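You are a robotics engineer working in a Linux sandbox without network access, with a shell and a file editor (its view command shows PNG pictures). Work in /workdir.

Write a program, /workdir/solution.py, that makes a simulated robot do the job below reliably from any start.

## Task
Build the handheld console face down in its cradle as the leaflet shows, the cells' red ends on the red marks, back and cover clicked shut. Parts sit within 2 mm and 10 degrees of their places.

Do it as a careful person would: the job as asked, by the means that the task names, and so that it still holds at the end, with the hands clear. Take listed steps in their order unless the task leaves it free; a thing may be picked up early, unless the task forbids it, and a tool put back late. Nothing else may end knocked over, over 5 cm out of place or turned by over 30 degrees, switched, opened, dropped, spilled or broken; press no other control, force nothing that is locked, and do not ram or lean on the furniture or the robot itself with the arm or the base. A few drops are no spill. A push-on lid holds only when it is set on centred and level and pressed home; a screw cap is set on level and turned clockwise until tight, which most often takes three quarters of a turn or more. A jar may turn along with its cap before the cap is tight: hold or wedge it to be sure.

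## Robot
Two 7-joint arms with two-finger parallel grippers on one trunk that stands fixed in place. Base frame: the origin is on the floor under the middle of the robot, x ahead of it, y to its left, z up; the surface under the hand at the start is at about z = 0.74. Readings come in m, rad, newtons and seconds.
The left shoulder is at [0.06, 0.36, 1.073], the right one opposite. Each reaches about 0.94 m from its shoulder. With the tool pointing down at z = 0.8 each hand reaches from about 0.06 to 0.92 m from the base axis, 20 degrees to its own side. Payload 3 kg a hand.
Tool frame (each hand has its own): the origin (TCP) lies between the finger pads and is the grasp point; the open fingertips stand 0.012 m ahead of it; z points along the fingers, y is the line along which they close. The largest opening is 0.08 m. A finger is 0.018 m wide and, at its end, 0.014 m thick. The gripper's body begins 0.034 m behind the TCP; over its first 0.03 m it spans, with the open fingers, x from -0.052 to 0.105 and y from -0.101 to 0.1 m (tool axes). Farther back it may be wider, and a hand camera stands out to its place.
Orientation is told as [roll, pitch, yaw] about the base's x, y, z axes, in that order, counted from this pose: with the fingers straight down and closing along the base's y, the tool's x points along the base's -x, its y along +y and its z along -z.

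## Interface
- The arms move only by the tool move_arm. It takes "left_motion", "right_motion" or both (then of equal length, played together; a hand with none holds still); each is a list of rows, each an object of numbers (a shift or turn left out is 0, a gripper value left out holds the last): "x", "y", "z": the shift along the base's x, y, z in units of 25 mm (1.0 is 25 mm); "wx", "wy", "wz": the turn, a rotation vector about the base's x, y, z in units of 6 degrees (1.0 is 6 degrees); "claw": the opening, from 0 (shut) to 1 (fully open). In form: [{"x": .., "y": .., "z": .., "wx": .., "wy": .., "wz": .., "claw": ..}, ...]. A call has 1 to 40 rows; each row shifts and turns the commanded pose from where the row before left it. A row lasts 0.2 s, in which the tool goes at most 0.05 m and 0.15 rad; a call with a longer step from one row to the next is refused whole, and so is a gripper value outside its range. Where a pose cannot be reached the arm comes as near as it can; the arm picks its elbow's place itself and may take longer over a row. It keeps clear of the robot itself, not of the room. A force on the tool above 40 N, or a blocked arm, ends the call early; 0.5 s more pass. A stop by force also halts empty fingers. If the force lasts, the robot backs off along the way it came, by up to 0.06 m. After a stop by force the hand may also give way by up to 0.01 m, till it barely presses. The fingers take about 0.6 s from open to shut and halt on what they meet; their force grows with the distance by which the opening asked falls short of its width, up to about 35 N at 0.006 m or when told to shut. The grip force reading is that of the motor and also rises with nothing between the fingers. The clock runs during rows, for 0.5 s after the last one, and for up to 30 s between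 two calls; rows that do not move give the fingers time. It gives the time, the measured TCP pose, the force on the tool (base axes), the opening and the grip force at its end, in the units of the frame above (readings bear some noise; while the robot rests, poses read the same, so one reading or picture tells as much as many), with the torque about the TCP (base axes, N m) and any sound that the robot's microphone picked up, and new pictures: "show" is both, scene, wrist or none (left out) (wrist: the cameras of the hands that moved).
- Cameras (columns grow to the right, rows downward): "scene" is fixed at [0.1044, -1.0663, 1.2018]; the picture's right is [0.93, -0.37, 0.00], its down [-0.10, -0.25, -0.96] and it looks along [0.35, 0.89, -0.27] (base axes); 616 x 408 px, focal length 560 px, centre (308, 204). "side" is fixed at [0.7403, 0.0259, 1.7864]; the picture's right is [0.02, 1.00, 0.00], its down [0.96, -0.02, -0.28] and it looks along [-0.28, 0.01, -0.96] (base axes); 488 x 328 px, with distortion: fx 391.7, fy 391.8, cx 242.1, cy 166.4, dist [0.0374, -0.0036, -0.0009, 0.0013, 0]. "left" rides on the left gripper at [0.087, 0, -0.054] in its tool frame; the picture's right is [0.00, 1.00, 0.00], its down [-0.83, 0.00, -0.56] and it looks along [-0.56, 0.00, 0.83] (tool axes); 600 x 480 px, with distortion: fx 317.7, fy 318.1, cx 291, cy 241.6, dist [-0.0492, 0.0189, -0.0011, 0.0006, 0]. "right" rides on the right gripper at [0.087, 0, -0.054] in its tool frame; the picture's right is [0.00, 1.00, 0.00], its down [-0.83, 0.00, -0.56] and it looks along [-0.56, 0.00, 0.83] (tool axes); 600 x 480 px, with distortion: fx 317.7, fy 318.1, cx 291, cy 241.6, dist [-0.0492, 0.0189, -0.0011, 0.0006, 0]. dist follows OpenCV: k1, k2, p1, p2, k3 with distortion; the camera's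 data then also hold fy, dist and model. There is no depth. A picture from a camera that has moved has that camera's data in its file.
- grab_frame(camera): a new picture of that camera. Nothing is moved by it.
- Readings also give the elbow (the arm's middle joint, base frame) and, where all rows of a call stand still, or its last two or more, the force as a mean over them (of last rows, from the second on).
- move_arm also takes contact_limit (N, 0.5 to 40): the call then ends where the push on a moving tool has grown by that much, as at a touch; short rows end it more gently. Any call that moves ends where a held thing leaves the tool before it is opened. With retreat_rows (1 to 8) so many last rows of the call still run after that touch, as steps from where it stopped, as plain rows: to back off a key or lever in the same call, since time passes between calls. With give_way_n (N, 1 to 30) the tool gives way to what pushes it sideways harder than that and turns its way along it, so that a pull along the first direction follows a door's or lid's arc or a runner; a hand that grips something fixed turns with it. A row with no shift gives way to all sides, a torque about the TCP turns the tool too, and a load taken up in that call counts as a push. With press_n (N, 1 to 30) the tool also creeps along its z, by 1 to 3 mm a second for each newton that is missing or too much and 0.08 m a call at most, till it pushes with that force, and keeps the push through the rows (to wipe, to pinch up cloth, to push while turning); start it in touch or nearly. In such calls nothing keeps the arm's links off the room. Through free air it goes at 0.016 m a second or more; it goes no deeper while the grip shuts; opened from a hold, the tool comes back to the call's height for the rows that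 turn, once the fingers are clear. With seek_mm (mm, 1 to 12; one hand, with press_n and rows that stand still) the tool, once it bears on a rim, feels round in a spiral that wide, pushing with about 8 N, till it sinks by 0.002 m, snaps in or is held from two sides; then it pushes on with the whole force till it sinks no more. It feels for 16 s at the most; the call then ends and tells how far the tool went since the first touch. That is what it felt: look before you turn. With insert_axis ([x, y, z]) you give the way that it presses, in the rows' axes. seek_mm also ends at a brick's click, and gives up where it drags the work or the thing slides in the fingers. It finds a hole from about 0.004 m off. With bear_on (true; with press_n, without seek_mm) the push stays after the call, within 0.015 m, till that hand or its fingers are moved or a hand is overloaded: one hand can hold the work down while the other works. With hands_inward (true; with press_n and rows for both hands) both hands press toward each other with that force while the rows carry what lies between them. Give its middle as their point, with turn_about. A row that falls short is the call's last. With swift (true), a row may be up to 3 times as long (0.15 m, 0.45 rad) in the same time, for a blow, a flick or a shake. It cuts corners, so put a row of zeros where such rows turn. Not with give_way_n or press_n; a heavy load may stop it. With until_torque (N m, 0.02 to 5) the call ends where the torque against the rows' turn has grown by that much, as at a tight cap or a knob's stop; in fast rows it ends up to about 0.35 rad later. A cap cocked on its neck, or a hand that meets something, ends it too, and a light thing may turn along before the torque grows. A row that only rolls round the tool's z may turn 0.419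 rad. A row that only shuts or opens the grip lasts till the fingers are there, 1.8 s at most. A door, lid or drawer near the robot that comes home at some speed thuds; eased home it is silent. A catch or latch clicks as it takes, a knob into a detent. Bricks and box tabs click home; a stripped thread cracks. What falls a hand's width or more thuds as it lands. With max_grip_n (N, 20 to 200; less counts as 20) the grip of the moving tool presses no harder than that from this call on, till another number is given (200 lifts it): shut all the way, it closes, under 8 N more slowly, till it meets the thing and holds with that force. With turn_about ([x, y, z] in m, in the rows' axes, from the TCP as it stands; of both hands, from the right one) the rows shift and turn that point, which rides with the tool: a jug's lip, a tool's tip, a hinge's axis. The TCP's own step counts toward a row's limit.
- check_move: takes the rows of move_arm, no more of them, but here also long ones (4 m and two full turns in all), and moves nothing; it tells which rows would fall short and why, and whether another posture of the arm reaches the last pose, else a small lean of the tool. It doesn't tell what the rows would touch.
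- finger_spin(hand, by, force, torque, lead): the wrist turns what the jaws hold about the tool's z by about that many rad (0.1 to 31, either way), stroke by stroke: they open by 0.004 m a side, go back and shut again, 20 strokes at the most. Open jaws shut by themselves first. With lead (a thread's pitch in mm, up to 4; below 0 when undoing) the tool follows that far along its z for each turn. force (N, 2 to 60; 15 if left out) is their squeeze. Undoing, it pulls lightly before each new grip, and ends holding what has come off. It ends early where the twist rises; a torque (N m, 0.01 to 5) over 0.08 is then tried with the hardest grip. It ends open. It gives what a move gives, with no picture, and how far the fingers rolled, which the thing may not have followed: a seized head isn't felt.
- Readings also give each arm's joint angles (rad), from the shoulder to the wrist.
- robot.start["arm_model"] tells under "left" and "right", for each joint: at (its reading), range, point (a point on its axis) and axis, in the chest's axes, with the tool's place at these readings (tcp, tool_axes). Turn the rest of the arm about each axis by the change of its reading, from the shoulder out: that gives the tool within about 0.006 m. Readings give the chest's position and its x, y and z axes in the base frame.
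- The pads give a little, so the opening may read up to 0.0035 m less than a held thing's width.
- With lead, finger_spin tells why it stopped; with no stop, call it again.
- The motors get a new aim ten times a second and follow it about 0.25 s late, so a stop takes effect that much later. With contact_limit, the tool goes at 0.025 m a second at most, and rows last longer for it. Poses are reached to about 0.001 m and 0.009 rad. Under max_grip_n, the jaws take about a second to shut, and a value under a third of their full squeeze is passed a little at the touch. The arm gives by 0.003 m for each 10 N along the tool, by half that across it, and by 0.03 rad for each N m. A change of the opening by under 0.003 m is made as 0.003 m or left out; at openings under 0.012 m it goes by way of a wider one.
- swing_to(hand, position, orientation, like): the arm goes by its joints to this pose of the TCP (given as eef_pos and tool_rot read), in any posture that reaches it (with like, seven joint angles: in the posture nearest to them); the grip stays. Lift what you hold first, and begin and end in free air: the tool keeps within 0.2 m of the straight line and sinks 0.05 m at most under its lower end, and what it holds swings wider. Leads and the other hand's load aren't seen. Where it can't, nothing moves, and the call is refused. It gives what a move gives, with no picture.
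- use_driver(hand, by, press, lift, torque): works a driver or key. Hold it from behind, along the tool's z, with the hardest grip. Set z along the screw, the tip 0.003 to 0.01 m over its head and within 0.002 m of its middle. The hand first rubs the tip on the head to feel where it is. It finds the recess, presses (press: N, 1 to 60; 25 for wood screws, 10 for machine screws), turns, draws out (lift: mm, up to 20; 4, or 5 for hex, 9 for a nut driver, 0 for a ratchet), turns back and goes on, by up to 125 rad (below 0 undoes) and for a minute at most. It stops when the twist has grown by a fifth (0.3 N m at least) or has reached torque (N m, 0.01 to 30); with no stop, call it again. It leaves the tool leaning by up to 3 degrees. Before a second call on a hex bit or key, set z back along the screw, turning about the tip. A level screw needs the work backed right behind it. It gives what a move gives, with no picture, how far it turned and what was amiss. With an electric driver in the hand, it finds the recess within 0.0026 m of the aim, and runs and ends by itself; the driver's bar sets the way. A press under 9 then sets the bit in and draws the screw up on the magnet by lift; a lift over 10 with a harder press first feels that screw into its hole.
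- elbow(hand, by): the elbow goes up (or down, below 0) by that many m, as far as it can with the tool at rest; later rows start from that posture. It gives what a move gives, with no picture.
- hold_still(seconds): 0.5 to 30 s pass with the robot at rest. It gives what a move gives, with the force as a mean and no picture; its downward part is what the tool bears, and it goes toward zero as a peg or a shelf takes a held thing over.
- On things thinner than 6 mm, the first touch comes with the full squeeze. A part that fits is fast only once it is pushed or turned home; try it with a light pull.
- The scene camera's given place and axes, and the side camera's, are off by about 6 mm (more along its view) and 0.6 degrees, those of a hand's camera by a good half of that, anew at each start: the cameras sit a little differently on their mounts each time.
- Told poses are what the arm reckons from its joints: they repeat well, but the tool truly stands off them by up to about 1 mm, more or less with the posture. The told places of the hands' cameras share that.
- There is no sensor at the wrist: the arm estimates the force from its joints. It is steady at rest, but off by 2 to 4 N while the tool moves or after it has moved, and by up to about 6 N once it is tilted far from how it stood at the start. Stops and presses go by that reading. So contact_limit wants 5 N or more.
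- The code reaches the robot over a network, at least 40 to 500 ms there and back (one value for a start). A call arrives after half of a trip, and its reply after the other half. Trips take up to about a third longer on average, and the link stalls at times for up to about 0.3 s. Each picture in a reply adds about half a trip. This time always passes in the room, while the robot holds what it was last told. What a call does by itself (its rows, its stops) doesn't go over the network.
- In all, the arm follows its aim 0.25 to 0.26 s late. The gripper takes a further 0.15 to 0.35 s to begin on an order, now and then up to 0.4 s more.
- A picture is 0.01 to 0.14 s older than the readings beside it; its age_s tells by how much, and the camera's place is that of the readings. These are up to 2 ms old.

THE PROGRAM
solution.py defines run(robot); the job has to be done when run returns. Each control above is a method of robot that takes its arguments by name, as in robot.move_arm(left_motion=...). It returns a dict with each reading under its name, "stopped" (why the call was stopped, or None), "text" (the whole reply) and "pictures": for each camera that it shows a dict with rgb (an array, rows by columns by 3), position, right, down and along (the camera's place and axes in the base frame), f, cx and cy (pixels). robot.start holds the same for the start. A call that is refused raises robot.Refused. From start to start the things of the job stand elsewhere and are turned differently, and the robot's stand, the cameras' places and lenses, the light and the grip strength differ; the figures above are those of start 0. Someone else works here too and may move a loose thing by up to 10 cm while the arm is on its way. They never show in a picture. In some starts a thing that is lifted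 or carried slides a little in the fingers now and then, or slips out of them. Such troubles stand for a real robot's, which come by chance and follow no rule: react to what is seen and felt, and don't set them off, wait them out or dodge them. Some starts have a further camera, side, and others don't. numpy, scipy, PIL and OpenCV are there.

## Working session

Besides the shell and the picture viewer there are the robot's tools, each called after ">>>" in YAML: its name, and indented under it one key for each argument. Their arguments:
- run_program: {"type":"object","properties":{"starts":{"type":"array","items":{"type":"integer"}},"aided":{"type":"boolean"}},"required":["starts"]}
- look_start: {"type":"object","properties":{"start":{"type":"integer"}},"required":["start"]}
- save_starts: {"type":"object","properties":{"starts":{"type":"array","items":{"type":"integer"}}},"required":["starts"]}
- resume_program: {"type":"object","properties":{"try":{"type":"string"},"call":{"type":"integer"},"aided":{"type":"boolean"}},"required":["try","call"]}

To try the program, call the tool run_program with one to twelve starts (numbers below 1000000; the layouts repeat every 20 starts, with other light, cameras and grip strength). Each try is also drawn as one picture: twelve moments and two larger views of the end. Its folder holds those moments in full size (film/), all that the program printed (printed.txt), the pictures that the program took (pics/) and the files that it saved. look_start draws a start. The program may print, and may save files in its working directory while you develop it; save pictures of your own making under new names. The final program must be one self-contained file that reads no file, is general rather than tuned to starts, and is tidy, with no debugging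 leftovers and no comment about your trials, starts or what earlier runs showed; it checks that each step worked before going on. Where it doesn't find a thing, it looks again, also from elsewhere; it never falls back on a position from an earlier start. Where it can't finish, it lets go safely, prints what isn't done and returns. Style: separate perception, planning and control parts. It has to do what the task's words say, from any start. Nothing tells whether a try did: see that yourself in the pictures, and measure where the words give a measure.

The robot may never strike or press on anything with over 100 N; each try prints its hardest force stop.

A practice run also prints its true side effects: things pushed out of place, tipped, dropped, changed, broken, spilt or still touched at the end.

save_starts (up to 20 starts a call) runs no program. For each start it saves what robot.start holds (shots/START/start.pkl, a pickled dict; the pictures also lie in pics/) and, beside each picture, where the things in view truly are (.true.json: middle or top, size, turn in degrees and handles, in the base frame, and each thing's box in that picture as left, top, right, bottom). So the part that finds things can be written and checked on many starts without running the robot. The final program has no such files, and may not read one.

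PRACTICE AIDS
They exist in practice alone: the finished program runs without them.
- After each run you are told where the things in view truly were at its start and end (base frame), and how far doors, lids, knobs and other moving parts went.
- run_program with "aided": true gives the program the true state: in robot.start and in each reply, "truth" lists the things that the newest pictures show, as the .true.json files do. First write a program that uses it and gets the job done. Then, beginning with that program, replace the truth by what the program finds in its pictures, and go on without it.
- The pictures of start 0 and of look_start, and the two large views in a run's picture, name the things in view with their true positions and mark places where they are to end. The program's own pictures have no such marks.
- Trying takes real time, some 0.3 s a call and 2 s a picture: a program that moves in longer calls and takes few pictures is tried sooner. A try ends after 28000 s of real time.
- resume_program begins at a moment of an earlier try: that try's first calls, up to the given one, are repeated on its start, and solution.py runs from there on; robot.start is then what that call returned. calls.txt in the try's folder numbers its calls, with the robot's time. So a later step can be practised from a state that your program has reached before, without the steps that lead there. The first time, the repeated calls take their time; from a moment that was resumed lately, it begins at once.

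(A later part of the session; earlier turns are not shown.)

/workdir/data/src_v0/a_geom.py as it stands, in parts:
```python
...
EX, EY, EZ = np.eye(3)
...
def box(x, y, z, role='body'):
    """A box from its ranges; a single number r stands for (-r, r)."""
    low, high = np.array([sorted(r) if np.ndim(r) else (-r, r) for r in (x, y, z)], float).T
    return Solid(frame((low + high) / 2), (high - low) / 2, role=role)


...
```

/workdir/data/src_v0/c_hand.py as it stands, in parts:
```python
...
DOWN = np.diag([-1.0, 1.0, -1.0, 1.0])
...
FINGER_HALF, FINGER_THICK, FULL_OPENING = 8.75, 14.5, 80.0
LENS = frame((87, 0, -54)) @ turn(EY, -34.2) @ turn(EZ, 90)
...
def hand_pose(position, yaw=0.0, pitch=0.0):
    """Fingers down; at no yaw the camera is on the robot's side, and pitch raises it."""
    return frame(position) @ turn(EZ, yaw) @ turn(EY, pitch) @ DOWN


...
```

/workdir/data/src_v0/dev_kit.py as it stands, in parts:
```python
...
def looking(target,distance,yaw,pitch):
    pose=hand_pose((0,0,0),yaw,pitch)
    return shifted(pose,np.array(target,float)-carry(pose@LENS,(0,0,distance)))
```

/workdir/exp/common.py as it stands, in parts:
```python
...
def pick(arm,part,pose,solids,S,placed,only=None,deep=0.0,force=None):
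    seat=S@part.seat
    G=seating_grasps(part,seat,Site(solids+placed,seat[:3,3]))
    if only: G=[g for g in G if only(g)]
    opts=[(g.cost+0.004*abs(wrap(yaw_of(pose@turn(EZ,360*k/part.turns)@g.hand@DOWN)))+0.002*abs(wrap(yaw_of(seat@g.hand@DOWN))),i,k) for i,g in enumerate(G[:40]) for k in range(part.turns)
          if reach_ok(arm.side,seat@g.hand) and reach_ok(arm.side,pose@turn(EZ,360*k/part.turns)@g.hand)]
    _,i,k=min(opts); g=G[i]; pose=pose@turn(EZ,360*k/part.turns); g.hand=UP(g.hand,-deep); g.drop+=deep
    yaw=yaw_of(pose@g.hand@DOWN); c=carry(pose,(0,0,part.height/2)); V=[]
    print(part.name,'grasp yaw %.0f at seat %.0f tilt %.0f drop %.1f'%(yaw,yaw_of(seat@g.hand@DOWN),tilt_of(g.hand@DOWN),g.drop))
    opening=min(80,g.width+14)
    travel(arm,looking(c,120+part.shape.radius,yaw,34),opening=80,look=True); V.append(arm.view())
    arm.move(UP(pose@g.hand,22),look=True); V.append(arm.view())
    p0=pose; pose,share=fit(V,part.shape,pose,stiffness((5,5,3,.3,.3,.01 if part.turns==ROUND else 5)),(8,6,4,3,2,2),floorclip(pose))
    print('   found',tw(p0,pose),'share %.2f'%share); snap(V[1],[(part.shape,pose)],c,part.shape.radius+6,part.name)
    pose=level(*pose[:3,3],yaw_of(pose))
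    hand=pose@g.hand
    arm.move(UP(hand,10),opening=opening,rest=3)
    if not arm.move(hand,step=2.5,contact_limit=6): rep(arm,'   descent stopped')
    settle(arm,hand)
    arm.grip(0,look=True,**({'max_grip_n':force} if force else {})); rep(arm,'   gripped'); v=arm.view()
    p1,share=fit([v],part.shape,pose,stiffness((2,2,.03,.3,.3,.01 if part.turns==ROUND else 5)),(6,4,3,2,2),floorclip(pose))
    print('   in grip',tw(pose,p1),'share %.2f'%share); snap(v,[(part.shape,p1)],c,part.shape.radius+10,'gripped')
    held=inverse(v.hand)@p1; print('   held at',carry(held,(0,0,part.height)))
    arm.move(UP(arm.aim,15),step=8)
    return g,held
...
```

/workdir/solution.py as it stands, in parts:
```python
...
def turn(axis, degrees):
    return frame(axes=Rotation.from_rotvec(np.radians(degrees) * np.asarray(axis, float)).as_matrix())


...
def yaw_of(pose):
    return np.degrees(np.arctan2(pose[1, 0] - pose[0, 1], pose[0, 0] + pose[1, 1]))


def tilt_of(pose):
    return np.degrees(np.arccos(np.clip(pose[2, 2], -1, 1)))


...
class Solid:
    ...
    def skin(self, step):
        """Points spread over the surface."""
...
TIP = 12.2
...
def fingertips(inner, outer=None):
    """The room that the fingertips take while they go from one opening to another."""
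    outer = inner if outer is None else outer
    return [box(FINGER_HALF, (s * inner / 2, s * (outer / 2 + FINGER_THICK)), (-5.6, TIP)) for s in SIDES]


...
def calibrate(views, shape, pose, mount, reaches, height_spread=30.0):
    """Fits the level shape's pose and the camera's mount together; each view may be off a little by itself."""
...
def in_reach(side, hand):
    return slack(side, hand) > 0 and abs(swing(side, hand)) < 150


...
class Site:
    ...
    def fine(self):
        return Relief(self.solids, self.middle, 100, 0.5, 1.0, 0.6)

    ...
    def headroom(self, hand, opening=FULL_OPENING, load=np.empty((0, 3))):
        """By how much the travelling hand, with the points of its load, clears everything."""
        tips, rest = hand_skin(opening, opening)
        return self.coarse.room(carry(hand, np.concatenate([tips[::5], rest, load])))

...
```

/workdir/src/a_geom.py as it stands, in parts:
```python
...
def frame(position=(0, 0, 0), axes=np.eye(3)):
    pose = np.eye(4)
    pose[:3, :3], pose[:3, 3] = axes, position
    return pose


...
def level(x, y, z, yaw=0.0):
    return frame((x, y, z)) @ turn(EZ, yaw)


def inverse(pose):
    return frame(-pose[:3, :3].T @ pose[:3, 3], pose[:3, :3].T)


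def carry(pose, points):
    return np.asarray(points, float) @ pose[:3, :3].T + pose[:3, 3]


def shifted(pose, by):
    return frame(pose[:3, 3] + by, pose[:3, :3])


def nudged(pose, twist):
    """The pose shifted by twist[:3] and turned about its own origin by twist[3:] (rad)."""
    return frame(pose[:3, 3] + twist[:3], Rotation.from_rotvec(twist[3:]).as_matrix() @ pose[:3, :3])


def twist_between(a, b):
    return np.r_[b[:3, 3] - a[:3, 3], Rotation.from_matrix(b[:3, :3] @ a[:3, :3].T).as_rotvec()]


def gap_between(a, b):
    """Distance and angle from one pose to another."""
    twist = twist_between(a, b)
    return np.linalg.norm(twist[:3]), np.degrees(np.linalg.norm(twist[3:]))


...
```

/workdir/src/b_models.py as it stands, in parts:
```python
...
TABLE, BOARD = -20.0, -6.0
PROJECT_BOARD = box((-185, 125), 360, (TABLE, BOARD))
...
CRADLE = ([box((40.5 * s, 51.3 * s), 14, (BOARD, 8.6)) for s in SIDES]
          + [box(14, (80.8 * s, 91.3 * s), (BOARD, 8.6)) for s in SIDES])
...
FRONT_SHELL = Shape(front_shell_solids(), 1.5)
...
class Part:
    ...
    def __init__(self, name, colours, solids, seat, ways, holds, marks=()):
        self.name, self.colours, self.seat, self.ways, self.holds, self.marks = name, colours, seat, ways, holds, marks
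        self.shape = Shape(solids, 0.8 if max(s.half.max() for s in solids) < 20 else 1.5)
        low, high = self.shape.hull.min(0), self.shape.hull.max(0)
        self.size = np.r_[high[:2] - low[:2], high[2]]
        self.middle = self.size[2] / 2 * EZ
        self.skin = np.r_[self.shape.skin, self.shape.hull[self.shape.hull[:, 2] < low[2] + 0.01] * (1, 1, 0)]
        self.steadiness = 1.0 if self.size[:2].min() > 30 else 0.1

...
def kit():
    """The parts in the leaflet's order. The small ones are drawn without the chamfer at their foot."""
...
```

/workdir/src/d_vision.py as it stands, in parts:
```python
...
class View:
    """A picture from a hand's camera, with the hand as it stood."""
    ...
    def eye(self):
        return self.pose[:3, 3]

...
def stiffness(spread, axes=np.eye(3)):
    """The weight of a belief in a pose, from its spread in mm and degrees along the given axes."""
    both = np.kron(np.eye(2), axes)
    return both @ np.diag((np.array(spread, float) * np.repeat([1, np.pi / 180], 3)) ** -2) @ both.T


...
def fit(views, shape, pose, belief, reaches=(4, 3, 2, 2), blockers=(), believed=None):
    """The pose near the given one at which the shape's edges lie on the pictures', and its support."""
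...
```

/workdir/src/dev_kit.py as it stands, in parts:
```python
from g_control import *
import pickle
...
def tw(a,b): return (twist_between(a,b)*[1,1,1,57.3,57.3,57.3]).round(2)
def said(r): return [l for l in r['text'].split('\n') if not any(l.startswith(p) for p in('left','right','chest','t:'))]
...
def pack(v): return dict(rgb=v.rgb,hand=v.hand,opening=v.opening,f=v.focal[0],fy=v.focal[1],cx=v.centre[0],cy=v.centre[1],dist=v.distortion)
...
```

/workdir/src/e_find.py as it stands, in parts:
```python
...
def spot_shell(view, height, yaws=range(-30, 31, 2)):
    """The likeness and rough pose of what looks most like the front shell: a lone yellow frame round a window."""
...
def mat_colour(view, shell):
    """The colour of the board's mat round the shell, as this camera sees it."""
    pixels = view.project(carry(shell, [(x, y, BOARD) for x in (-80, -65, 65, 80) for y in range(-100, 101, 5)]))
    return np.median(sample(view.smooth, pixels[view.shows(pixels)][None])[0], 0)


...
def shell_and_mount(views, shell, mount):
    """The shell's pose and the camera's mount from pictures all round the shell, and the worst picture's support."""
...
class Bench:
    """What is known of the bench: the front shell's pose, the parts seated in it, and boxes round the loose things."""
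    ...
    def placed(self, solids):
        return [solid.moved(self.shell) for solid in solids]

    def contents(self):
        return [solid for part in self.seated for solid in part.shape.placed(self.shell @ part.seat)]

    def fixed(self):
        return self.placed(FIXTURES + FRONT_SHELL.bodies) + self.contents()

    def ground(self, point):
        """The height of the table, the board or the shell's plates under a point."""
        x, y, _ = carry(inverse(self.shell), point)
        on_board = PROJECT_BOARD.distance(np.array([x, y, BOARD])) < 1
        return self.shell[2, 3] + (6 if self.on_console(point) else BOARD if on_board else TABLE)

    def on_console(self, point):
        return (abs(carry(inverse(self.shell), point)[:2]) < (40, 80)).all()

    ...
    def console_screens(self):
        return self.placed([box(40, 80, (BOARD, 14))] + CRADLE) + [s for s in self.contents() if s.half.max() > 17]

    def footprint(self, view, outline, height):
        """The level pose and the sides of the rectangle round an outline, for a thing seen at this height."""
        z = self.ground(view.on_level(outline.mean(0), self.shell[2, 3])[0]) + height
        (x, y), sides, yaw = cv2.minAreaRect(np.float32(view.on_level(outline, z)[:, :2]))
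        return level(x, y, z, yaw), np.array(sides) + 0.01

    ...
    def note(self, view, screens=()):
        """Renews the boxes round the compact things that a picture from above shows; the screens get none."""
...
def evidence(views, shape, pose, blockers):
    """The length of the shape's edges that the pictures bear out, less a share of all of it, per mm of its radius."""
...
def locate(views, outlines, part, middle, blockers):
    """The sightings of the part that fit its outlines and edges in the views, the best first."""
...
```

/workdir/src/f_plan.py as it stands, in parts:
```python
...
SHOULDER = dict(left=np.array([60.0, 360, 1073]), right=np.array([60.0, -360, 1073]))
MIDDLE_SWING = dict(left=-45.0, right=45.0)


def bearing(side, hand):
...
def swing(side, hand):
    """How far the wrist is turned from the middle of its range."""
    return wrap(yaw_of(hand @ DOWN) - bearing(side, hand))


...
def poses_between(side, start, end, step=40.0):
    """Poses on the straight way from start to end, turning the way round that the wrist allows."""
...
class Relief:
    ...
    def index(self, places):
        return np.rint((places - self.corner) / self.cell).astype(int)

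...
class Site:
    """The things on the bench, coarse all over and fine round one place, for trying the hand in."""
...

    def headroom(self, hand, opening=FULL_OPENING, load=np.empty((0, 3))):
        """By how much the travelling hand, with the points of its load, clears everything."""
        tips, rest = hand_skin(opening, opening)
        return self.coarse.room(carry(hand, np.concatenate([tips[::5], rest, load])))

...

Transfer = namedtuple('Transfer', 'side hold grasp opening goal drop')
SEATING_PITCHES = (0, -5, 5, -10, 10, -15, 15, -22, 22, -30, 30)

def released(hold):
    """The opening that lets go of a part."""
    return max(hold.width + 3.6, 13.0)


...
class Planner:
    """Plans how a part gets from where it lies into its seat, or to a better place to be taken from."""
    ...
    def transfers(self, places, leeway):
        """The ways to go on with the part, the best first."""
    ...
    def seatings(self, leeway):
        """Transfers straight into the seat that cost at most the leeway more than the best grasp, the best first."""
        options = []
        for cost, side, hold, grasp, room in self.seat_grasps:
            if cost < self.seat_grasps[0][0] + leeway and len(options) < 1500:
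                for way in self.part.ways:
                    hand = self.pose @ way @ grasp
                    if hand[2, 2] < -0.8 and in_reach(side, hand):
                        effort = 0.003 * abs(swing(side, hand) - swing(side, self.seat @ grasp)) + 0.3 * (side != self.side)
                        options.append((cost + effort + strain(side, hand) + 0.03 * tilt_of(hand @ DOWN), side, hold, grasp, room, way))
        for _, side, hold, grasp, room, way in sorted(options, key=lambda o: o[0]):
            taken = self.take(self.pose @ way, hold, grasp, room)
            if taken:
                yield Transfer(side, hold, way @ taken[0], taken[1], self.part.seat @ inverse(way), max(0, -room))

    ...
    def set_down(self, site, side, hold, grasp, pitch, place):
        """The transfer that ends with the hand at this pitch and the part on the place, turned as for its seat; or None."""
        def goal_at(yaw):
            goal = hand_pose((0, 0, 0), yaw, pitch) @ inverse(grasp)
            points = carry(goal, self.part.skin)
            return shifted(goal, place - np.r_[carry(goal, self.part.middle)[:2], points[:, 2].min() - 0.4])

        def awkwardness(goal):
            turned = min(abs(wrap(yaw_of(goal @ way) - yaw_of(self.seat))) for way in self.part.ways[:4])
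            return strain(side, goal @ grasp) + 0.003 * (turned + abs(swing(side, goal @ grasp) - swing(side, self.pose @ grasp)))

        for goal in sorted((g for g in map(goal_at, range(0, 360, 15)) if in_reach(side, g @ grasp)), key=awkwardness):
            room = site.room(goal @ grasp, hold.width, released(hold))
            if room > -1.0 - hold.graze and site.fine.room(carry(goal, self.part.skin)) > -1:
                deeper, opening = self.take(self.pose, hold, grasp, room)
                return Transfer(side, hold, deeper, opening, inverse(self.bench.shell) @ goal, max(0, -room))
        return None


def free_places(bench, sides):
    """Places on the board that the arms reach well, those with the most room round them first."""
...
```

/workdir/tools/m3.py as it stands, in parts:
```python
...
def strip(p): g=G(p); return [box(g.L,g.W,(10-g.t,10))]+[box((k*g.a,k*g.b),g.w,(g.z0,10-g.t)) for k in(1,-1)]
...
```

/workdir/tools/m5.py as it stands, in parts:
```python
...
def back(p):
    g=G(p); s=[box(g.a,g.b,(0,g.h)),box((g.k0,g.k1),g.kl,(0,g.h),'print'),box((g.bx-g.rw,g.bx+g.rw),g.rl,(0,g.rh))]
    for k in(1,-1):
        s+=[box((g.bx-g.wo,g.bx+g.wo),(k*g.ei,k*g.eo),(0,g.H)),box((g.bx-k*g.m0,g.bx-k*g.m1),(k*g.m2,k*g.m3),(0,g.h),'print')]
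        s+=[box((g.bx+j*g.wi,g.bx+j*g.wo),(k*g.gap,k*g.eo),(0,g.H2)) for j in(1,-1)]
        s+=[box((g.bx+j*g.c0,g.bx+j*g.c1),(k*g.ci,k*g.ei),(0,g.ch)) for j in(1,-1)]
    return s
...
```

View /workdir/start0/pics/000_scene.png

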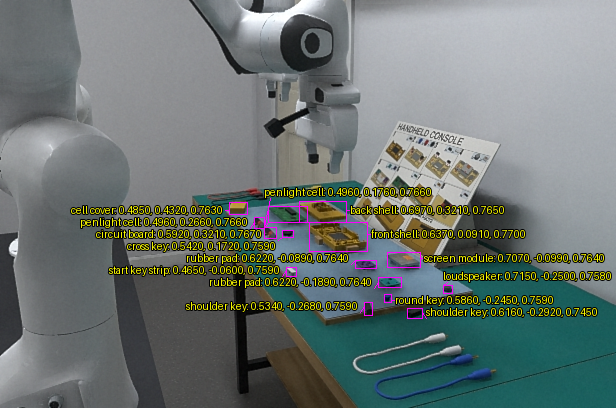

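```bash
cd /workdir && python3 - <<'E'
import re
def sub(f,a,b,n=1):
    t=open(f).read(); assert t.count(a)>=1,(f,a); open(f,'w').write(t.replace(a,b) if n==0 else t.replace(a,b,n))
sub('src/f_plan.py',"Transfer = namedtuple('Transfer', 'side hold grasp opening goal drop')","Transfer = namedtuple('Transfer', 'seats side hold grasp opening goal drop')")
sub('src/f_plan.py',"yield Transfer(side, hold, way @","yield Transfer(True, side, hold, way @")
sub('src/f_plan.py',"return Transfer(side, hold, deeper","return Transfer(False, side, hold, deeper")
sub('src/e_find.py','''    def ground(self, point):''','''    def landmark(self):
        """The shape that shows where the console stands, its pose on the front shell, and the solids that lie on it."""
        names = [part.name for part in self.seated]
        if 'back shell' not in names:
            return FRONT_SHELL, np.eye(4), self.contents()
        back, *later = self.seated[names.index('back shell'):]
        return back.shape, back.seat, [solid for part in later for solid in part.shape.placed(self.shell @ part.seat)]

    def shell_in(self, views, blockers=()):
        """The front shell's pose as these pictures have it, and its support."""
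        shape, seat, covers = self.landmark()
        pose, support = fit(views, shape, self.shell @ seat, stiffness((1, 1, 0.7, 0.1, 0.1, 0.4)), (5, 4, 3, 2, 2, 2),
                            covers + list(blockers))
        return pose @ inverse(seat), support

    def ground(self, point):''')
E
cat > src/g_control.py <<'E'
from f_plan import *

# ======================================================================
# Control: the arms.
# ======================================================================


class Setback(Exception):
    """A step did not go as planned."""


def rows_through(start, poses):
    twists = (twist_between(a, b) for a, b in zip([start] + poses, poses))
    return [dict(zip(('x', 'y', 'z', 'wx', 'wy', 'wz'), np.r_[t[:3] / 25, np.degrees(t[3:]) / 6].tolist())) for t in twists]


class Arm:
    """One arm with its gripper and camera. `aim` is where its last order should bring the hand."""

    def __init__(self, robot, side):
        self.robot, self.side = robot, side
        self.offset, self.mount, self.mat_colour = np.zeros(3), LENS, None
        self.read(robot.start)
        self.aim = self.pose
        self.random = np.random.default_rng(0)

    def read(self, reply):
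        self.reply = reply
        axes = Rotation.from_euler('xyz', reply[self.side + '_tool_rot']).as_matrix()
        self.pose = frame(1000 * np.array(reply[self.side + '_eef_pos']) + self.offset, axes) @ DOWN
        self.opening = 1000 * reply[self.side + '_gripper_width']
        self.force = np.array(reply[self.side + '_force'])
        heard(self, reply)  #dev

    def view(self):
        """A picture from where the hand stands."""
        if self.side not in self.reply['pictures']:
            self.play([{}], look=True)
        picture = self.reply['pictures'][self.side]
        axes = Rotation.from_matrix(np.array([picture['right'], picture['down'], picture['along']]).T).as_matrix()
        return View(picture, frame(self.pose[:3, 3], axes @ LENS[:3, :3].T), self.opening, self.mount, self.mat_colour)

    def play(self, rows, look=False, **options):
        """Runs the rows, and tells whether they ran to their end."""
        for first in range(0, len(rows), 40):
            show = 'wrist' if look and first + 40 >= len(rows) else 'none'
            self.read(self.robot.move_arm(**{self.side + '_motion': rows[first:first + 40]}, show=show, **options))
            if self.reply['stopped']:
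                self.aim = self.pose
                return False
        return True

    def path(self, targets, step):
        poses = [self.aim]
        for target in targets:
            if max(gap_between(poses[-1], target)) > 0.01:
                poses += poses_between(self.side, poses[-1], target, step)
        return poses[1:]

    def can_follow(self, targets):
        """Whether the arm could go through the targets without falling short."""
        step = 60
        while len(self.path(targets, step)) > 40:
            step *= 1.3
        rows = rows_through(self.aim, self.path(targets, step))
        return 'fall short' not in self.robot.check_move(**{self.side + '_motion': rows})['text']

    def move(self, *targets, step=40.0, opening=None, rest=1, look=False, gain=0.5, **options):
        """Goes through the targets in straight lines, at step mm a row; tells whether it arrived."""
        rows = rows_through(self.aim, self.path(targets, step)) + [{} for _ in range(rest)] or [{}]
        if opening is not None:
            rows[0]['claw'] = min(1.0, opening / FULL_OPENING)
        self.aim = targets[-1]
        if not self.play(rows, look, **options):
            return False
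        distance, angle = gap_between(self.aim, self.pose)
        arrived = distance < 4 and angle < 2
        self.aim = nudged(self.aim, (gain if arrived else 1.0) * twist_between(self.aim, self.pose))
        if not arrived: log('   SHORT', self.side, self.pose[:3, 3], tw(targets[-1], self.pose), round(swing(self.side, targets[-1])))  #dev
        return arrived

    def rise(self, by, step=8.0, **options):
        return self.move(shifted(self.aim, by * EZ), step=step, **options)

    def settle(self, target, point, slop):
        """Lands on the target again and again, till a point of the hand is within the slop (across, up) of its place."""
        for count in range(14):
            miss = carry(self.pose, point) - carry(target, point)
            if max(np.hypot(*miss[:2]) / slop[0], abs(miss[2]) / slop[1]) < 1 + max(0, count - 6) / 8:
                break
            dither = np.r_[0, 0, 0, np.radians(self.random.uniform(-0.25, 0.25, 2)), 0]
            if not self.move(shifted(target, 2 * EZ), nudged(target, dither), gain=max(0.3, 1 / (count + 2))):
                raise Setback('the hand was stopped')
        log('   settle', count, miss, tw(target, self.pose)[3:])  #dev

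    def grip(self, opening, look=False, **options):
        return self.play([{'claw': min(1.0, opening / FULL_OPENING)}, {}, {}], look, **options)


class Crew:
    """Both arms at the bench. One works while the other is parked."""

    def __init__(self, robot, table_height):
        self.arms = {side: Arm(robot, side) for side in SHOULDER}
        self.arm = self.arms['left']
        self.bench = Bench(level(640, 0, table_height - TABLE))

    def use(self, side):
        if side != self.arm.side:
            self.go(hand_pose((400, 1.4 * SHOULDER[self.arm.side][1], self.bench.shell[2, 3] + 240)))
            self.arm = self.arms[side]
        return self.arm

    def site(self, solids=()):
        return Site(self.bench.fixed() + self.bench.boxes + list(solids))

    def route(self, start, end, opening=FULL_OPENING, load=NO_LOAD):
        """The way between two poses; a long one stays above anything that may have been put on the board."""
        far = np.linalg.norm((start - end)[:2, 3]) > 80 or gap_between(start, end)[1] > 15
        site = self.site(self.bench.placed([box(1500, 1500, (TABLE, 16))]) if far else [])
        return site.route(self.arm.side, start, end, opening, load)

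    def go(self, pose, look=False):
        """Takes the empty hand to a pose, or as near as it comes."""
        self.arm.move(*self.route(self.arm.aim, pose), opening=FULL_OPENING, look=look)
        if self.arm.reply['stopped']:
            raise Setback('the hand met something on its way')

    def view_from(self, pose):
        self.go(pose, look=True)
        return self.arm.view()

    def viewpoints(self, target, distance, count, spread=0.0):
        """Poses that show the target, for the working arm if it has good ones, or else for the other."""
        site = self.site()
        options = {side: viewpoints(side, site, arm.aim, target, distance, count, spread) for side, arm in self.arms.items()}

        def worth(side):
            poses = options[side]
            return len(poses) and len(poses) - 3 * (poses[0] @ LENS)[2, 2] + 0.3 * (side == self.arm.side)

        return options[self.use(max(options, key=worth)).side]
E
sed -i 's/load=np.empty((0, 3))/load=NO_LOAD/g' src/f_plan.py
python3 - <<'E'
t=open('/workdir/src/f_plan.py').read()
t=t.replace("MIDDLE_SWING = dict(left=-45.0, right=45.0)\n","MIDDLE_SWING = dict(left=-45.0, right=45.0)\nNO_LOAD = np.empty((0, 3))\n")
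open('/workdir/src/f_plan.py','w').write(t)
E
grep -n "fall short" -r runs/*/printed.txt | head -5; grep -h -i "check\|reach" runs/012_start21/printed.txt | head
```

```text
runs/005_start10/printed.txt:1:{'stopped': None, 'text': 'right hand would fall short: row 2, 3 (row 2: the arm is stretched; short by 0.061 m and 0.0 rad; another posture of the arm reaches the last pose)', 'right hand would fall short': 'row 2, 3 (row 2: the arm is stretched; short by 0.061 m and 0.0 rad; another posture of the arm reaches the last pose)', 'truth': [{'name': 'cross key', 'centre': [0.475, -0.257, 0.759], 'size': [0.028, 0.028, 0.01], 'yaw': -127.0, 'tilt': 0, 'foot_top_z': [0.754, 0.764]}, {'name': 'round key', 'centre': [0.417, 0.038, 0.759], 'size': [0.013, 0.013, 0.01], 'yaw': 170.0, 'tilt': 0, 'foot_top_z': [0.754, 0.764]}, {'name': 'round key', 'centre': [0.49, 0.038, 0.759], 'size': [0.013, 0.013, 0.01], 'yaw': -70.0, 'tilt': 0, 'foot_top_z': [0.754, 0.764]}, {'name': 'start key strip', 'centre': [0.516, -0.028, 0.759], 'size': [0.032, 0.009, 0.01], 'yaw': -124.0, 'tilt': 0, 'foot_top_z': [0.754, 0.764]}, {'name': 'shoulder key', 'centre': [0.558, -0.297, 0.745], 'size': [0.031, 0.009, 0.01], 'yaw': -3.0, 'tilt': 0, 'foot_top_z': [0.74, 0.75]}, {'name': 'shoulder key', 'centre': [0.394, -0.064, 0.744], 'size': [0.031, 0.009, 0.01], 'yaw': 89.0, 'tilt': 90, 'foot_top_z': [0.74, 0.749]}, {'name': 'rubber pad', 'centre': [0.572, -0.089, 0.764], 'size': [0.034, 0.033, 0.004], 'yaw': -90.0, 'tilt': 0, 'foot_top_z': [0.762, 0.766]}, {'name': 'rubber pad', 'centre': [0.572, -0.189, 0.764], 'size': [0.034, 0.033, 0.004], 'yaw': -90.0, 'tilt': 0, 'foot_top_z': [0.762, 0.766]}, {'name': 'screen module', 'centre': [0.657, -0.099, 0.764], 'size': [0.062, 0.044, 0.006], 'yaw': -90.0, 'tilt':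 0, 'foot_top_z': [0.761, 0.767]}, {'name': 'loudspeaker', 'centre': [0.707, -0.279, 0.744], 'size': [0.018, 0.018, 0.008], 'yaw': -9.0, 'tilt': 0, 'foot_top_z': [0.74, 0.748]}, {'name': 'circuit board', 'centre': [0.542, 0.321, 0.767], 'size': [0.144, 0.062, 0.009], 'yaw': -90.0, 'tilt': 0, 'foot_top_z': [0.763, 0.772]}, {'name': 'back shell', 'centre': [0.647, 0.321, 0.765], 'size': [0.16, 0.08, 0.023], 'yaw': -90.0, 'tilt': 0, 'foot_top_z': [0.754, 0.777]}, {'name': 'penlight cell', 'centre': [0.446, 0.266, 0.766], 'size': [0.05, 0.014, 0.014], 'yaw': -90.0, 'tilt': 6, 'foot_top_z': [0.758, 0.774]}, {'name': 'penlight cell', 'centre': [0.446, 0.176, 0.766], 'size': [0.05, 0.014, 0.014], 'yaw': -90.0, 'tilt': 6, 'foot_top_z': [0.758, 0.774]}, {'name': 'cell cover', 'centre': [0.438, 0.394, 0.763], 'size': [0.064, 0.044, 0.018], 'yaw': 83.0, 'tilt': 0, 'foot_top_z': [0.754, 0.772]}, {'name': 'front shell', 'centre': [0.587, 0.091, 0.77], 'size': [0.16, 0.08, 0.02], 'yaw': -90.0, 'tilt': 0, 'foot_top_z': [0.76, 0.78]}], 'pictures': {}}
every row is in reach t 181.0 11
```

```bash
cd /workdir && cat > src/h_scout.py <<'E'
from g_control import *

# ======================================================================
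# Control: looking round the bench.
# ======================================================================


def apart(a, b):
    return np.linalg.norm((a - b)[:2])


class Scout:
    """Takes the cameras where they are needed, and keeps the bench's picture up to date."""

    def __init__(self, crew):
        self.crew, self.bench = crew, crew.bench
        self.overview, self.emptied = [], []

    def get_bearings(self):
        """Finds the front shell and gauges both cameras on it."""
        height = self.bench.shell[2, 3]
        for side, x, y in (('right', 620, 0), ('left', 620, 120), ('right', 620, -160), ('left', 520, 0)):
            self.crew.use(side)
            likeness, shell = spot_shell(self.crew.view_from(looking(np.array([x, y, height]), 400, 0, 12)), height)
            if likeness > 0.5:
                self.bench.shell = shell
                self.bench.shell = self.gauge('right')
                error = (self.gauge('left') - self.bench.shell)[:3, 3]
                log('left off by', error)  #dev
                self.crew.arm.correct(-error)
                return
        raise Setback('the front shell was not found')

    def gauge(self, side):
        """Measures how an arm's camera is mounted, and gives the shell's pose as that arm reckons it."""
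        arm = self.crew.use(side)
        for distance in (175, 195, 160):
            poses = viewpoints(side, self.crew.site(), arm.aim, carry(self.bench.shell, 5 * EZ), distance, 6, 0.4)
            views = [self.crew.view_from(pose) for pose in poses]
            shell, arm.mount, support = shell_and_mount(views, self.bench.shell, LENS)
            if support > 0.3:
                arm.mat_colour = mat_colour(views[0], shell)
                error = self.feel_board(self.clear_place([side])) - BOARD - shell[2, 3]
                log(side, 'shell', shell[:3, 3], round(yaw_of(shell), 2), 'support %.2f' % support, 'touch-vision %.2f' % error, tw(LENS, arm.mount))  #dev
                shell, arm.mount = calibrate(views, FRONT_SHELL, shifted(shell, error * EZ), shifted(arm.mount, -error * EZ),
                                             (3, 3, 2, 2), 0.01)
                log('   then', shell[:3, 3], tw(LENS, arm.mount))  #dev
                return shell
        raise Setback('the front shell could not be measured')

    def feel_board(self, place):
        """The height of the board at a place, felt with shut fingertips."""
        arm = self.crew.arm
        hand = hand_pose(place + TIP * EZ)
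        hand = hand @ turn(EZ, swing(arm.side, hand) / 2)
        self.crew.go(shifted(hand, 12 * EZ))
        arm.move(shifted(hand, 4 * EZ), step=4, opening=0, rest=3)
        free = arm.force[2]
        for depth in (3, 5, 7):
            arm.move(shifted(hand, -depth * EZ), step=0.7, rest=2, gain=0)
            height, pressed = arm.pose[2, 3] - TIP, arm.force[2] > free + 4
            log('   touch', depth, round(height, 2), round(free, 1), arm.force)  #dev
            if pressed:
                break
        arm.move(shifted(hand, 15 * EZ), step=8)
        if not pressed:
            raise Setback('the board was not felt')
        return height

    def look_down(self, place, distance):
        poses = self.crew.viewpoints(place, distance, 1)
        if not poses:
            raise Setback('a place cannot be seen')
        view = self.crew.view_from(poses[0])
        self.bench.note(view)
        return view

    def is_clear(self, place, room):
        self.look_down(place, 190)
        return all(solid.distance(place + 3 * EZ) > room for solid in self.bench.boxes)

    def clear_place(self, sides):
        """A place on the board with nothing round it."""
        side = self.crew.arm.side
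        for room in (40, 40, 35, 30, 25, 25):
            place = free_places(self.bench, sides)[0]
            if self.is_clear(place, room):
                self.crew.use(side)
                return place
        raise Setback('the board has no free place')

    def survey(self):
        """Looks over the whole bench from above."""
        self.overview, self.emptied = [], []
        for side in sorted(SHOULDER, key=lambda s: s != self.crew.arm.side):
            arm = self.crew.use(side)
            for x, y in ((-130, 100), (60, 100), (60, 300), (-130, 300)):
                target = carry(self.bench.shell, (x, y * np.sign(SHOULDER[side][1]), BOARD))
                for pose in viewpoints(side, self.crew.site(), arm.aim, target, 290, 1):
                    self.overview.append(self.crew.view_from(pose))
                    self.bench.note(self.overview[-1])
        keep('survey', views=self.overview)  #dev

    def leads(self, part):
        """The places where the last survey showed something like the part, the likeliest first."""
        places = []
        for spot in sorted(sum((self.bench.spots(view, part) for view in self.overview), []), key=lambda s: s.doubt):
            if spot.doubt < 1.5 and all(apart(spot.middle, place) > 20 for place in places + self.emptied):
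                places.append(spot.middle)
        return places[:4]

    def find(self, part, hints):
        """The part's pose. It is sought at the hinted places first, then ever more closely all over the bench."""
        for count, least in ((3, 0.45), (5, 0.4), (6, 0.28)):
            mistaken = []
            for place in hints + self.leads(part):
                sighting = self.examine(part, place, count, mistaken)
                if sighting and sighting.support + 0.1 * sighting.worth > least:
                    return sighting.pose
            self.survey()
        return None

    def examine(self, part, place, count, mistaken):
        """The best sighting, from so many sides, of what looks most like the part near a place; or None."""
        radius, screens = part.shape.radius, self.bench.screens_for(part, place)
        for _ in range(3):
            top = self.look_down(place, 160 + radius)
            spots = [spot for spot in self.bench.spots(top, part, screens)
                     if spot.doubt < 1.3 and all(apart(spot.middle, other) > 12 for other in mistaken)]
            if not spots:
                log('  nothing at', place - self.bench.shell[:3, 3]); keep('nothing', part=part.name, views=[top])  #dev
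                return None
            spot = min(spots, key=lambda s: s.doubt + apart(s.middle, place) / 200)
            step, place = apart(spot.middle, place), spot.middle
            if step < 25:
                break
        mistaken.append(place)
        views, outlines, arm = [top], [spot.outline], self.crew.arm
        for pose in viewpoints(arm.side, self.crew.site(), arm.aim, place, 110 + radius, count)[1:]:
            view = self.crew.view_from(pose)
            near = [spot for spot in self.bench.spots(view, part, screens) if apart(spot.middle, place) < 12 + radius / 2]
            if near:
                views.append(view)
                outlines.append(min(near, key=lambda s: apart(s.middle, place)).outline)
        if len(views) < 2:
            log('  lost from sight at', place - self.bench.shell[:3, 3])  #dev
            return None
        sighting = locate(views, outlines, part, place, self.bench.blockers(place, radius))[0]
        self.bench.note(top, part.shape.placed(sighting.pose))
        log('  seen', arm.side, carry(inverse(self.bench.shell), sighting.pose[:3, 3]).round(1), 'tilt %.0f doubt %.2f sup %.2f worth %.2f n%d' % (tilt_of(sighting.pose), spot.doubt, sighting.support, sighting.worth, len(views)), off_truth(part, sighting.pose)); keep('seen', part=part.name, views=views, pose=sighting.pose, outlines=outlines, place=place)  #dev
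        return sighting

    def close_pair(self, hand, solids=()):
        """Two pictures taken with the hand turned as at this pose, the second from just over it."""
        site, side = self.crew.site(solids), self.crew.arm.side

        def lifted(pose):
            return shifted(pose, max(0, 4 - site.headroom(pose)) * EZ)

        near = lifted(hand)
        options = [lifted(near @ frame(step)) for step in ((-55, 0, -15), (-30, 0, -40), (0, 0, -60), (20, 0, -30))]
        far = next((pose for pose in options if in_reach(side, pose) and gap_between(pose, near)[0] < 90), near)
        return [self.crew.view_from(far, solids), self.crew.view_from(near, solids)]

    def seat_sighting(self, part):
        """The pose, told from its seat, at which the part shows best there, and its support."""
        seat = self.bench.shell @ part.seat
        poses = self.crew.viewpoints(carry(seat, part.size[2] * EZ), 115 + part.shape.radius, 3)
        views = [self.crew.view_from(pose, part.shape.placed(shifted(seat, 8 * EZ))) for pose in poses]
        shell = self.bench.shell_in(views, part.shape.placed(seat))[0]
        seat, blockers = shell @ part.seat, self.bench.at(shell).blockers(seat[:3, 3], part.shape.radius)
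        pose, support = pose_near(views, part, seat, blockers)
        keep('check', part=part.name, views=views, pose=pose, shell=shell)  #dev
        return inverse(seat) @ pose, support
E
cat > src/i_job.py <<'E'
from h_scout import *

# ======================================================================
# Control: the job.
# ======================================================================

TABLE_HEIGHT = 740.0
GRIP_FORCE, TOUCH_FORCE = 20, 7


class Builder:
    """Puts the parts into the console one after the other."""

    def __init__(self, robot):
        self.crew = Crew(robot, TABLE_HEIGHT)
        self.scout, self.bench = Scout(self.crew), self.crew.bench
        self.hints = []

    def install(self, part):
        """Finds the part and seats it, by way of a better place if need be; tells whether it ended in its seat."""
        self.hints, moves = [], 0
        for _ in range(10):
            try:
                pose = self.scout.find(part, self.hints)
                if pose is None:
                    return False
                self.hints = [carry(pose, part.middle)]
                transfer = self.plan(part, pose, 1.5 + 2 * max(0, moves - 1))
                moves += 1
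                self.carry_out(part, pose, transfer)
                if transfer.seats and self.is_seated(part):
                    self.bench.seated.append(part)
                    return True
            except Setback as setback:
                log('  SETBACK', setback)  #dev
                self.crew.arm.rise(20)
        return False

    def plan(self, part, pose, leeway):
        """The best transfer that the arm can follow."""
        for boxes in (self.bench.boxes, []):
            planner = Planner(self.bench, part, pose, self.crew.arm.side, boxes)
            for transfer in islice(planner.transfers(lambda: free_places(self.bench, SHOULDER), leeway), 12):
                arm = self.crew.use(transfer.side)
                take, put = pose @ transfer.grasp, self.bench.shell @ transfer.goal @ transfer.grasp
                over = [shifted(hand, 40 * EZ) for hand in (take, put)]
                if arm.can_follow([over[0], take, *over, shifted(put, transfer.drop * EZ)]):
                    log('  plan', 'SEAT' if transfer.seats else 'restage', arm.side, 'w', transfer.hold.width, 'open', transfer.opening, 'lean %.0f>%.0f' % (tilt_of(take @ DOWN), tilt_of(put @ DOWN)), 'yaw %.0f>%.0f' % (yaw_of(take @ DOWN), yaw_of(put @ DOWN)), 'drop %.1f' % transfer.drop, 'tcp', transfer.grasp[:3, 3].round(1), 'noboxes' * (boxes is not self.bench.boxes))  #dev
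                    return transfer
                log('  cannot follow', arm.side)  #dev
        raise Setback('no grasp was found')

    def carry_out(self, part, pose, transfer):
        shell = self.bench.shell
        if transfer.seats:
            views = self.scout.close_pair(shifted(shell @ transfer.goal @ transfer.grasp, transfer.drop * EZ))
            shell, support = self.bench.shell_in(views)
            log('   shell', tw(self.bench.shell, shell), '%.2f' % support); keep('shell', part=part.name, views=views, shell=shell)  #dev
        elif not self.scout.is_clear((shell @ transfer.goal)[:3, 3], part.shape.radius + 5):
            log('   place not clear')  #dev
        self.crew.use(transfer.side)
        held = self.pick(part, pose, transfer)
        self.scout.emptied.append(carry(pose, part.middle))
        self.put(part, shell @ transfer.goal, transfer, held)

    def pick(self, part, pose, transfer):
        """Takes the part and lifts it; gives its pose in the hand."""
        arm, hold = self.crew.arm, transfer.hold
        views = self.scout.close_pair(pose @ transfer.grasp, part.shape.placed(pose))
        blockers = self.bench.blockers(pose[:3, 3], part.shape.radius)
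        seen, support = fit(views, part.shape, pose, stiffness((1.5, 1.5, 0.5, 0.1, 0.1, 1)), (5, 4, 3, 2, 2, 2), blockers)
        log('   refined', tw(pose, seen), '%.2f' % support); keep('pair', part=part.name, views=views, pose=seen, before=pose)  #dev
        if support < 0.22:
            raise Setback('the part is not where it was')
        hand = seen @ transfer.grasp
        arm.move(shifted(hand, (arm.aim[2, 3] - hand[2, 3]) * EZ), opening=transfer.opening, rest=4)
        if not arm.move(hand, step=2, contact_limit=TOUCH_FORCE):
            raise Setback('the fingers met something on their way down')
        arm.settle(hand, np.zeros(3), (0.9, 0.35))
        miss = carry(inverse(arm.pose), hand[:3, 3]) * (1, 0, 1)
        held = shifted(inverse(transfer.grasp), miss)
        arm.grip(0, max_grip_n=GRIP_FORCE, look=True)
        log('   gripped %.1f of %.1f' % (arm.opening, hold.width), arm.force); keep('gripped', part=part.name, views=[arm.view()], pose=arm.view().hand @ held)  #dev
        if not -4 < arm.opening - hold.width < 1:
            arm.grip(transfer.opening)
            raise Setback('the fingers did not close on the part')
        if not arm.rise(18, step=6, look=True):
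            raise Setback('the part was lost')
        view = arm.view()
        seen, support = in_hand(view, part, held, (0.1, 0.3, 1.0, 1, 1, 1))
        log('   lifted', tw(held, seen), '%.2f' % support, '%.1f' % arm.opening); keep('lifted', part=part.name, views=[view], pose=view.hand @ seen)  #dev
        return seen

    def put(self, part, goal, transfer, held):
        """Brings the held part to its goal and lets go of it."""
        arm = self.crew.arm
        entry = max(transfer.drop, 0.3 - Site(self.bench.fixed(), goal[:3, 3]).fine.room(carry(goal, part.skin)))
        hover = shifted(goal @ inverse(held), (entry + 5) * EZ)
        route = self.crew.route(arm.aim, hover, arm.opening, carry(held, part.skin[::3]))
        if not arm.move(*route, step=25, look=True):
            self.hints = [arm.pose[:3, 3] * (1, 1, 0) + goal[2, 3] * EZ]
            raise Setback('the part was lost')
        view = arm.view()
        seen, support = in_hand(view, part, held, (0.5, 0.5, 0.5, 2, 2, 2))
        log('   hover', tw(held, seen), '%.2f' % support, '%.1f' % arm.opening, 'entry %.1f' % entry); keep('hover', part=part.name, views=[view], pose=view.hand @ seen)  #dev
        hand = goal @ inverse(held)
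        self.hints = [carry(goal, part.middle)]
        if transfer.seats:
            arm.settle(shifted(hand, entry * EZ), held[:3, 3], (0.25, 0.4))
        if entry > transfer.drop + 0.5 or not transfer.seats:
            arm.move(shifted(hand, transfer.drop * EZ), step=1.5, contact_limit=TOUCH_FORCE, look=True)
        log('   down', tw(hand, arm.pose), arm.force); keep('down', part=part.name, views=[arm.view()], pose=arm.view().hand @ held)  #dev
        arm.grip(released(transfer.hold), look=True)
        keep('released', part=part.name, views=[arm.view()], pose=goal)  #dev
        arm.rise(20)
        if transfer.seats and part.snaps:
            self.press(part, goal)

    def press(self, part, goal):
        """Pushes the part home with shut fingertips."""
        arm = self.crew.arm
        top = part.size[2]
        hand = hand_pose(carry(goal, (top + TIP) * EZ), yaw_of(arm.aim @ DOWN))
        arm.move(shifted(hand, 12 * EZ), opening=0, rest=4)
        arm.move(shifted(hand, -3 * EZ), step=1.5, contact_limit=TOUCH_FORCE)
        log('   touched', tw(hand, arm.pose), arm.force)  #dev
        for force in (10, 20, 30):
            arm.play([{}] * 8, press_n=force)
            log('   pressed', force, tw(hand, arm.pose), arm.force)  #dev
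        arm.aim = arm.pose
        arm.rise(20)

    def is_seated(self, part):
        error, support = self.scout.seat_sighting(part)
        distance, angle = np.linalg.norm(carry(error, part.middle) - part.middle), gap_between(np.eye(4), error)[1]
        log('  CHECK', (carry(error, part.middle) - part.middle).round(2), tw(np.eye(4), error)[3:].round(1), '%.2f' % support, off_truth(part, self.bench.shell @ part.seat))  #dev
        return True  #dev
        return support > 0.3 and distance < 1.3 and angle < 6
E
python3 - <<'E'
def sub(f,a,b):
    f='/workdir/'+f; t=open(f).read(); assert t.count(a)==1,(f,a,t.count(a)); open(f,'w').write(t.replace(a,b))
sub('src/g_control.py','''    def view(self):''','''    def correct(self, by):
        """Adds a shift to all readings of the hand's place."""
        self.offset, self.pose, self.aim = self.offset + by, shifted(self.pose, by), shifted(self.aim, by)

    def view(self):''')
sub('src/g_control.py','''    def route(self, start, end, opening=FULL_OPENING, load=NO_LOAD):''','''    def route(self, start, end, opening=FULL_OPENING, load=NO_LOAD, solids=()):''')
sub('src/g_control.py','''self.site(self.bench.placed([box(1500, 1500, (TABLE, 16))]) if far else [])''','''self.site(list(solids) + self.bench.placed([box(1500, 1500, (TABLE, 16))]) * bool(far))''')
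sub('src/g_control.py','''    def go(self, pose, look=False):
        """Takes the empty hand to a pose, or as near as it comes."""
        self.arm.move(*self.route(self.arm.aim, pose), opening''','''    def go(self, pose, solids=(), look=False):
        """Takes the empty hand to a pose, or as near as it comes; the solids are further things in its way."""
        self.arm.move(*self.route(self.arm.aim, pose, solids=solids), opening''')
sub('src/g_control.py','''    def view_from(self, pose):
        self.go(pose, look=True)''','''    def view_from(self, pose, solids=()):
        self.go(pose, solids, look=True)''')
sub('src/e_find.py','''    def landmark(self):''','''    def at(self, shell):
        """The same bench with the shell at another pose."""
        other = copy(self)
        other.shell = shell
        return other

    def blockers(self, place, radius):
        """The fixed things that may hide some of a part with this radius at this place."""
        solids = self.placed([PROJECT_BOARD] + CRADLE + FRONT_SHELL.bodies) + self.contents()
        return [solid for solid in solids if solid.distance(place) < radius + 25]

    def landmark(self):''')
sub('src/e_find.py','''    def footprint(self''','''    def screens_for(self, part, place):
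        """The solids that could be mistaken for the part round a place: within the console, only those of its colours."""
        if not self.on_console(place):
            return self.console_screens()
        alike = [other for other in self.seated if set(other.colours) & set(part.colours)]
        return self.placed(CRADLE) + [solid for other in alike for solid in other.shape.placed(self.shell @ other.seat)]

    def footprint(self''')
open('/workdir/src/e_find.py','a').write('''

def pose_near(views, part, seat, blockers):
    """The pose at or a little over its seat at which the pictures bear the part out best, and its support."""
    belief = stiffness((1.5, 1.5, 3, 8, 8, 3))
    fits = [fit(views, part.shape, shifted(seat, height * EZ), belief, (4, 4, 3, 2, 2, 2), blockers) for height in (0, 2, 4, 6.5)]
    return max(fits, key=lambda f: evidence(views, part.shape, f[0], blockers))


def in_hand(view, part, held, spread):
    """The held part's pose in the hand, from one that is believed with this spread along the tool's axes, and its support."""
    pose, support = fit([view], part.shape, view.hand @ held, stiffness(spread, view.hand[:3, :3]), (4, 3, 3, 2, 2, 2))
    return inverse(view.hand) @ pose, support
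''')
sub('src/b_models.py',"        self.steadiness =","        self.snaps = 'yellow' in colours\n        self.steadiness =")
sub('src/dev_kit.py','from g_control import *','from i_job import *')
open('/workdir/src/dev_kit.py','a').write('''

DEV=dict(log=[],keep=[],calls=0,truth=[],t=0,start=None)
def log(*a):
    s='%6.1f '%DEV['t']+' '.join(str(x.round(2) if isinstance(x,np.ndarray) else x) for x in a); DEV['log'].append(s)
    open('log.txt','a').write(s+'\\n')
def heard(arm,reply):
    DEV['t']=reply['t']; DEV['arm']=arm
    if 'truth' in reply: DEV['truth']=reply['truth']
    extra=[l for l in said(reply) if l.strip() and not l.startswith(('truth','pictures'))] if 'text' in reply and reply is not arm.robot.start else []
    if extra: log('     >>',' | '.join(extra)[:260])
def keep(tag,views=(),**k):
    DEV['keep'].append(dict(k,tag=tag,t=DEV['t'],views=[dict(pack(v),rgb=cv2.imencode('.png',v.rgb)[1],mount=inverse(v.hand)@v.pose,mat=v.mat_colour) for v in views],truth=DEV['truth'],bench=DEV.get('bench') and (DEV['bench'].shell,[p.name for p in DEV['bench'].seated],[(b.pose,b.half) for b in DEV['bench'].boxes])))
TRUE_NAME=dict(blue='round key',red='round key',cross='cross key',left='shoulder key',right='shoulder key',start='start key strip',loudspeaker='loudspeaker',screen='screen module',teal='rubber pad',purple='rubber pad',circuit='circuit board',back='back shell',near='penlight cell',far='penlight cell',cover='cell cover')
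def off_truth(part,pose):
    c=carry(pose,part.middle); T=[t for t in DEV['truth'] if t['name']==TRUE_NAME[part.name.split()[0]]]
    if not T: return ''
    t=min(T,key=lambda t:np.linalg.norm(1000*np.array(t['centre'])-c))
    return 'TRUE %s tilt %s'%((1000*np.array(t['centre'])-c).round(1),t.get('tilt'))
def dump(): pickle.dump(DEV['keep'],open('keep.pkl','wb'))
''')
E
cat > exp/j1.py <<'E'
def run(robot):
    import traceback
    b=Builder(robot); DEV['bench']=b.bench; done=[]
    try:
        b.scout.get_bearings(); b.scout.survey()
        for part in kit():
            log(part.name.upper())
            if not b.install(part): log('GAVE UP'); break
            done.append(part.name)
        b.crew.use('left' if b.crew.arm.side=='right' else 'right')
    except Exception: log(traceback.format_exc())
    dump(); print(len(done),'parts, t',DEV['t'],'setbacks',sum('SETBACK' in l for l in DEV['log']))
E
cat > tools/build.py <<'E'
import sys,glob,re,os
# build.py [experiment.py]: joins src/[a-z]_*.py (and an experiment) into solution.py; without one, #dev lines are dropped
os.chdir('/workdir')
files=sorted(glob.glob('src/[a-z]_*.py'))
dev=len(sys.argv)>1
if dev: files+=['src/dev_kit.py']+sys.argv[1:]
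out=[]
for f in files:
    t=re.sub(r'^from ([a-z]_\w+|dev_kit) import \*\n','',open(f).read(),flags=re.M)
    if not dev: t=re.sub(r'^.*#dev\n','',t,flags=re.M)
    out.append(t.strip('\n'))
open('solution.py','w').write('\n\n\n'.join(out)+'\n')
compile(open('solution.py').read(),'solution.py','exec')
print('built',sum(o.count('\n')+3 for o in out),'lines')
E
python3 tools/build.py exp/j1.py; python3 -m pyflakes solution.py 2>&1 | head; python3 -c "
import runpy; runpy.run_path('solution.py')"
```

```text
built 1723 lines
python3.13: No module named pyflakes
```

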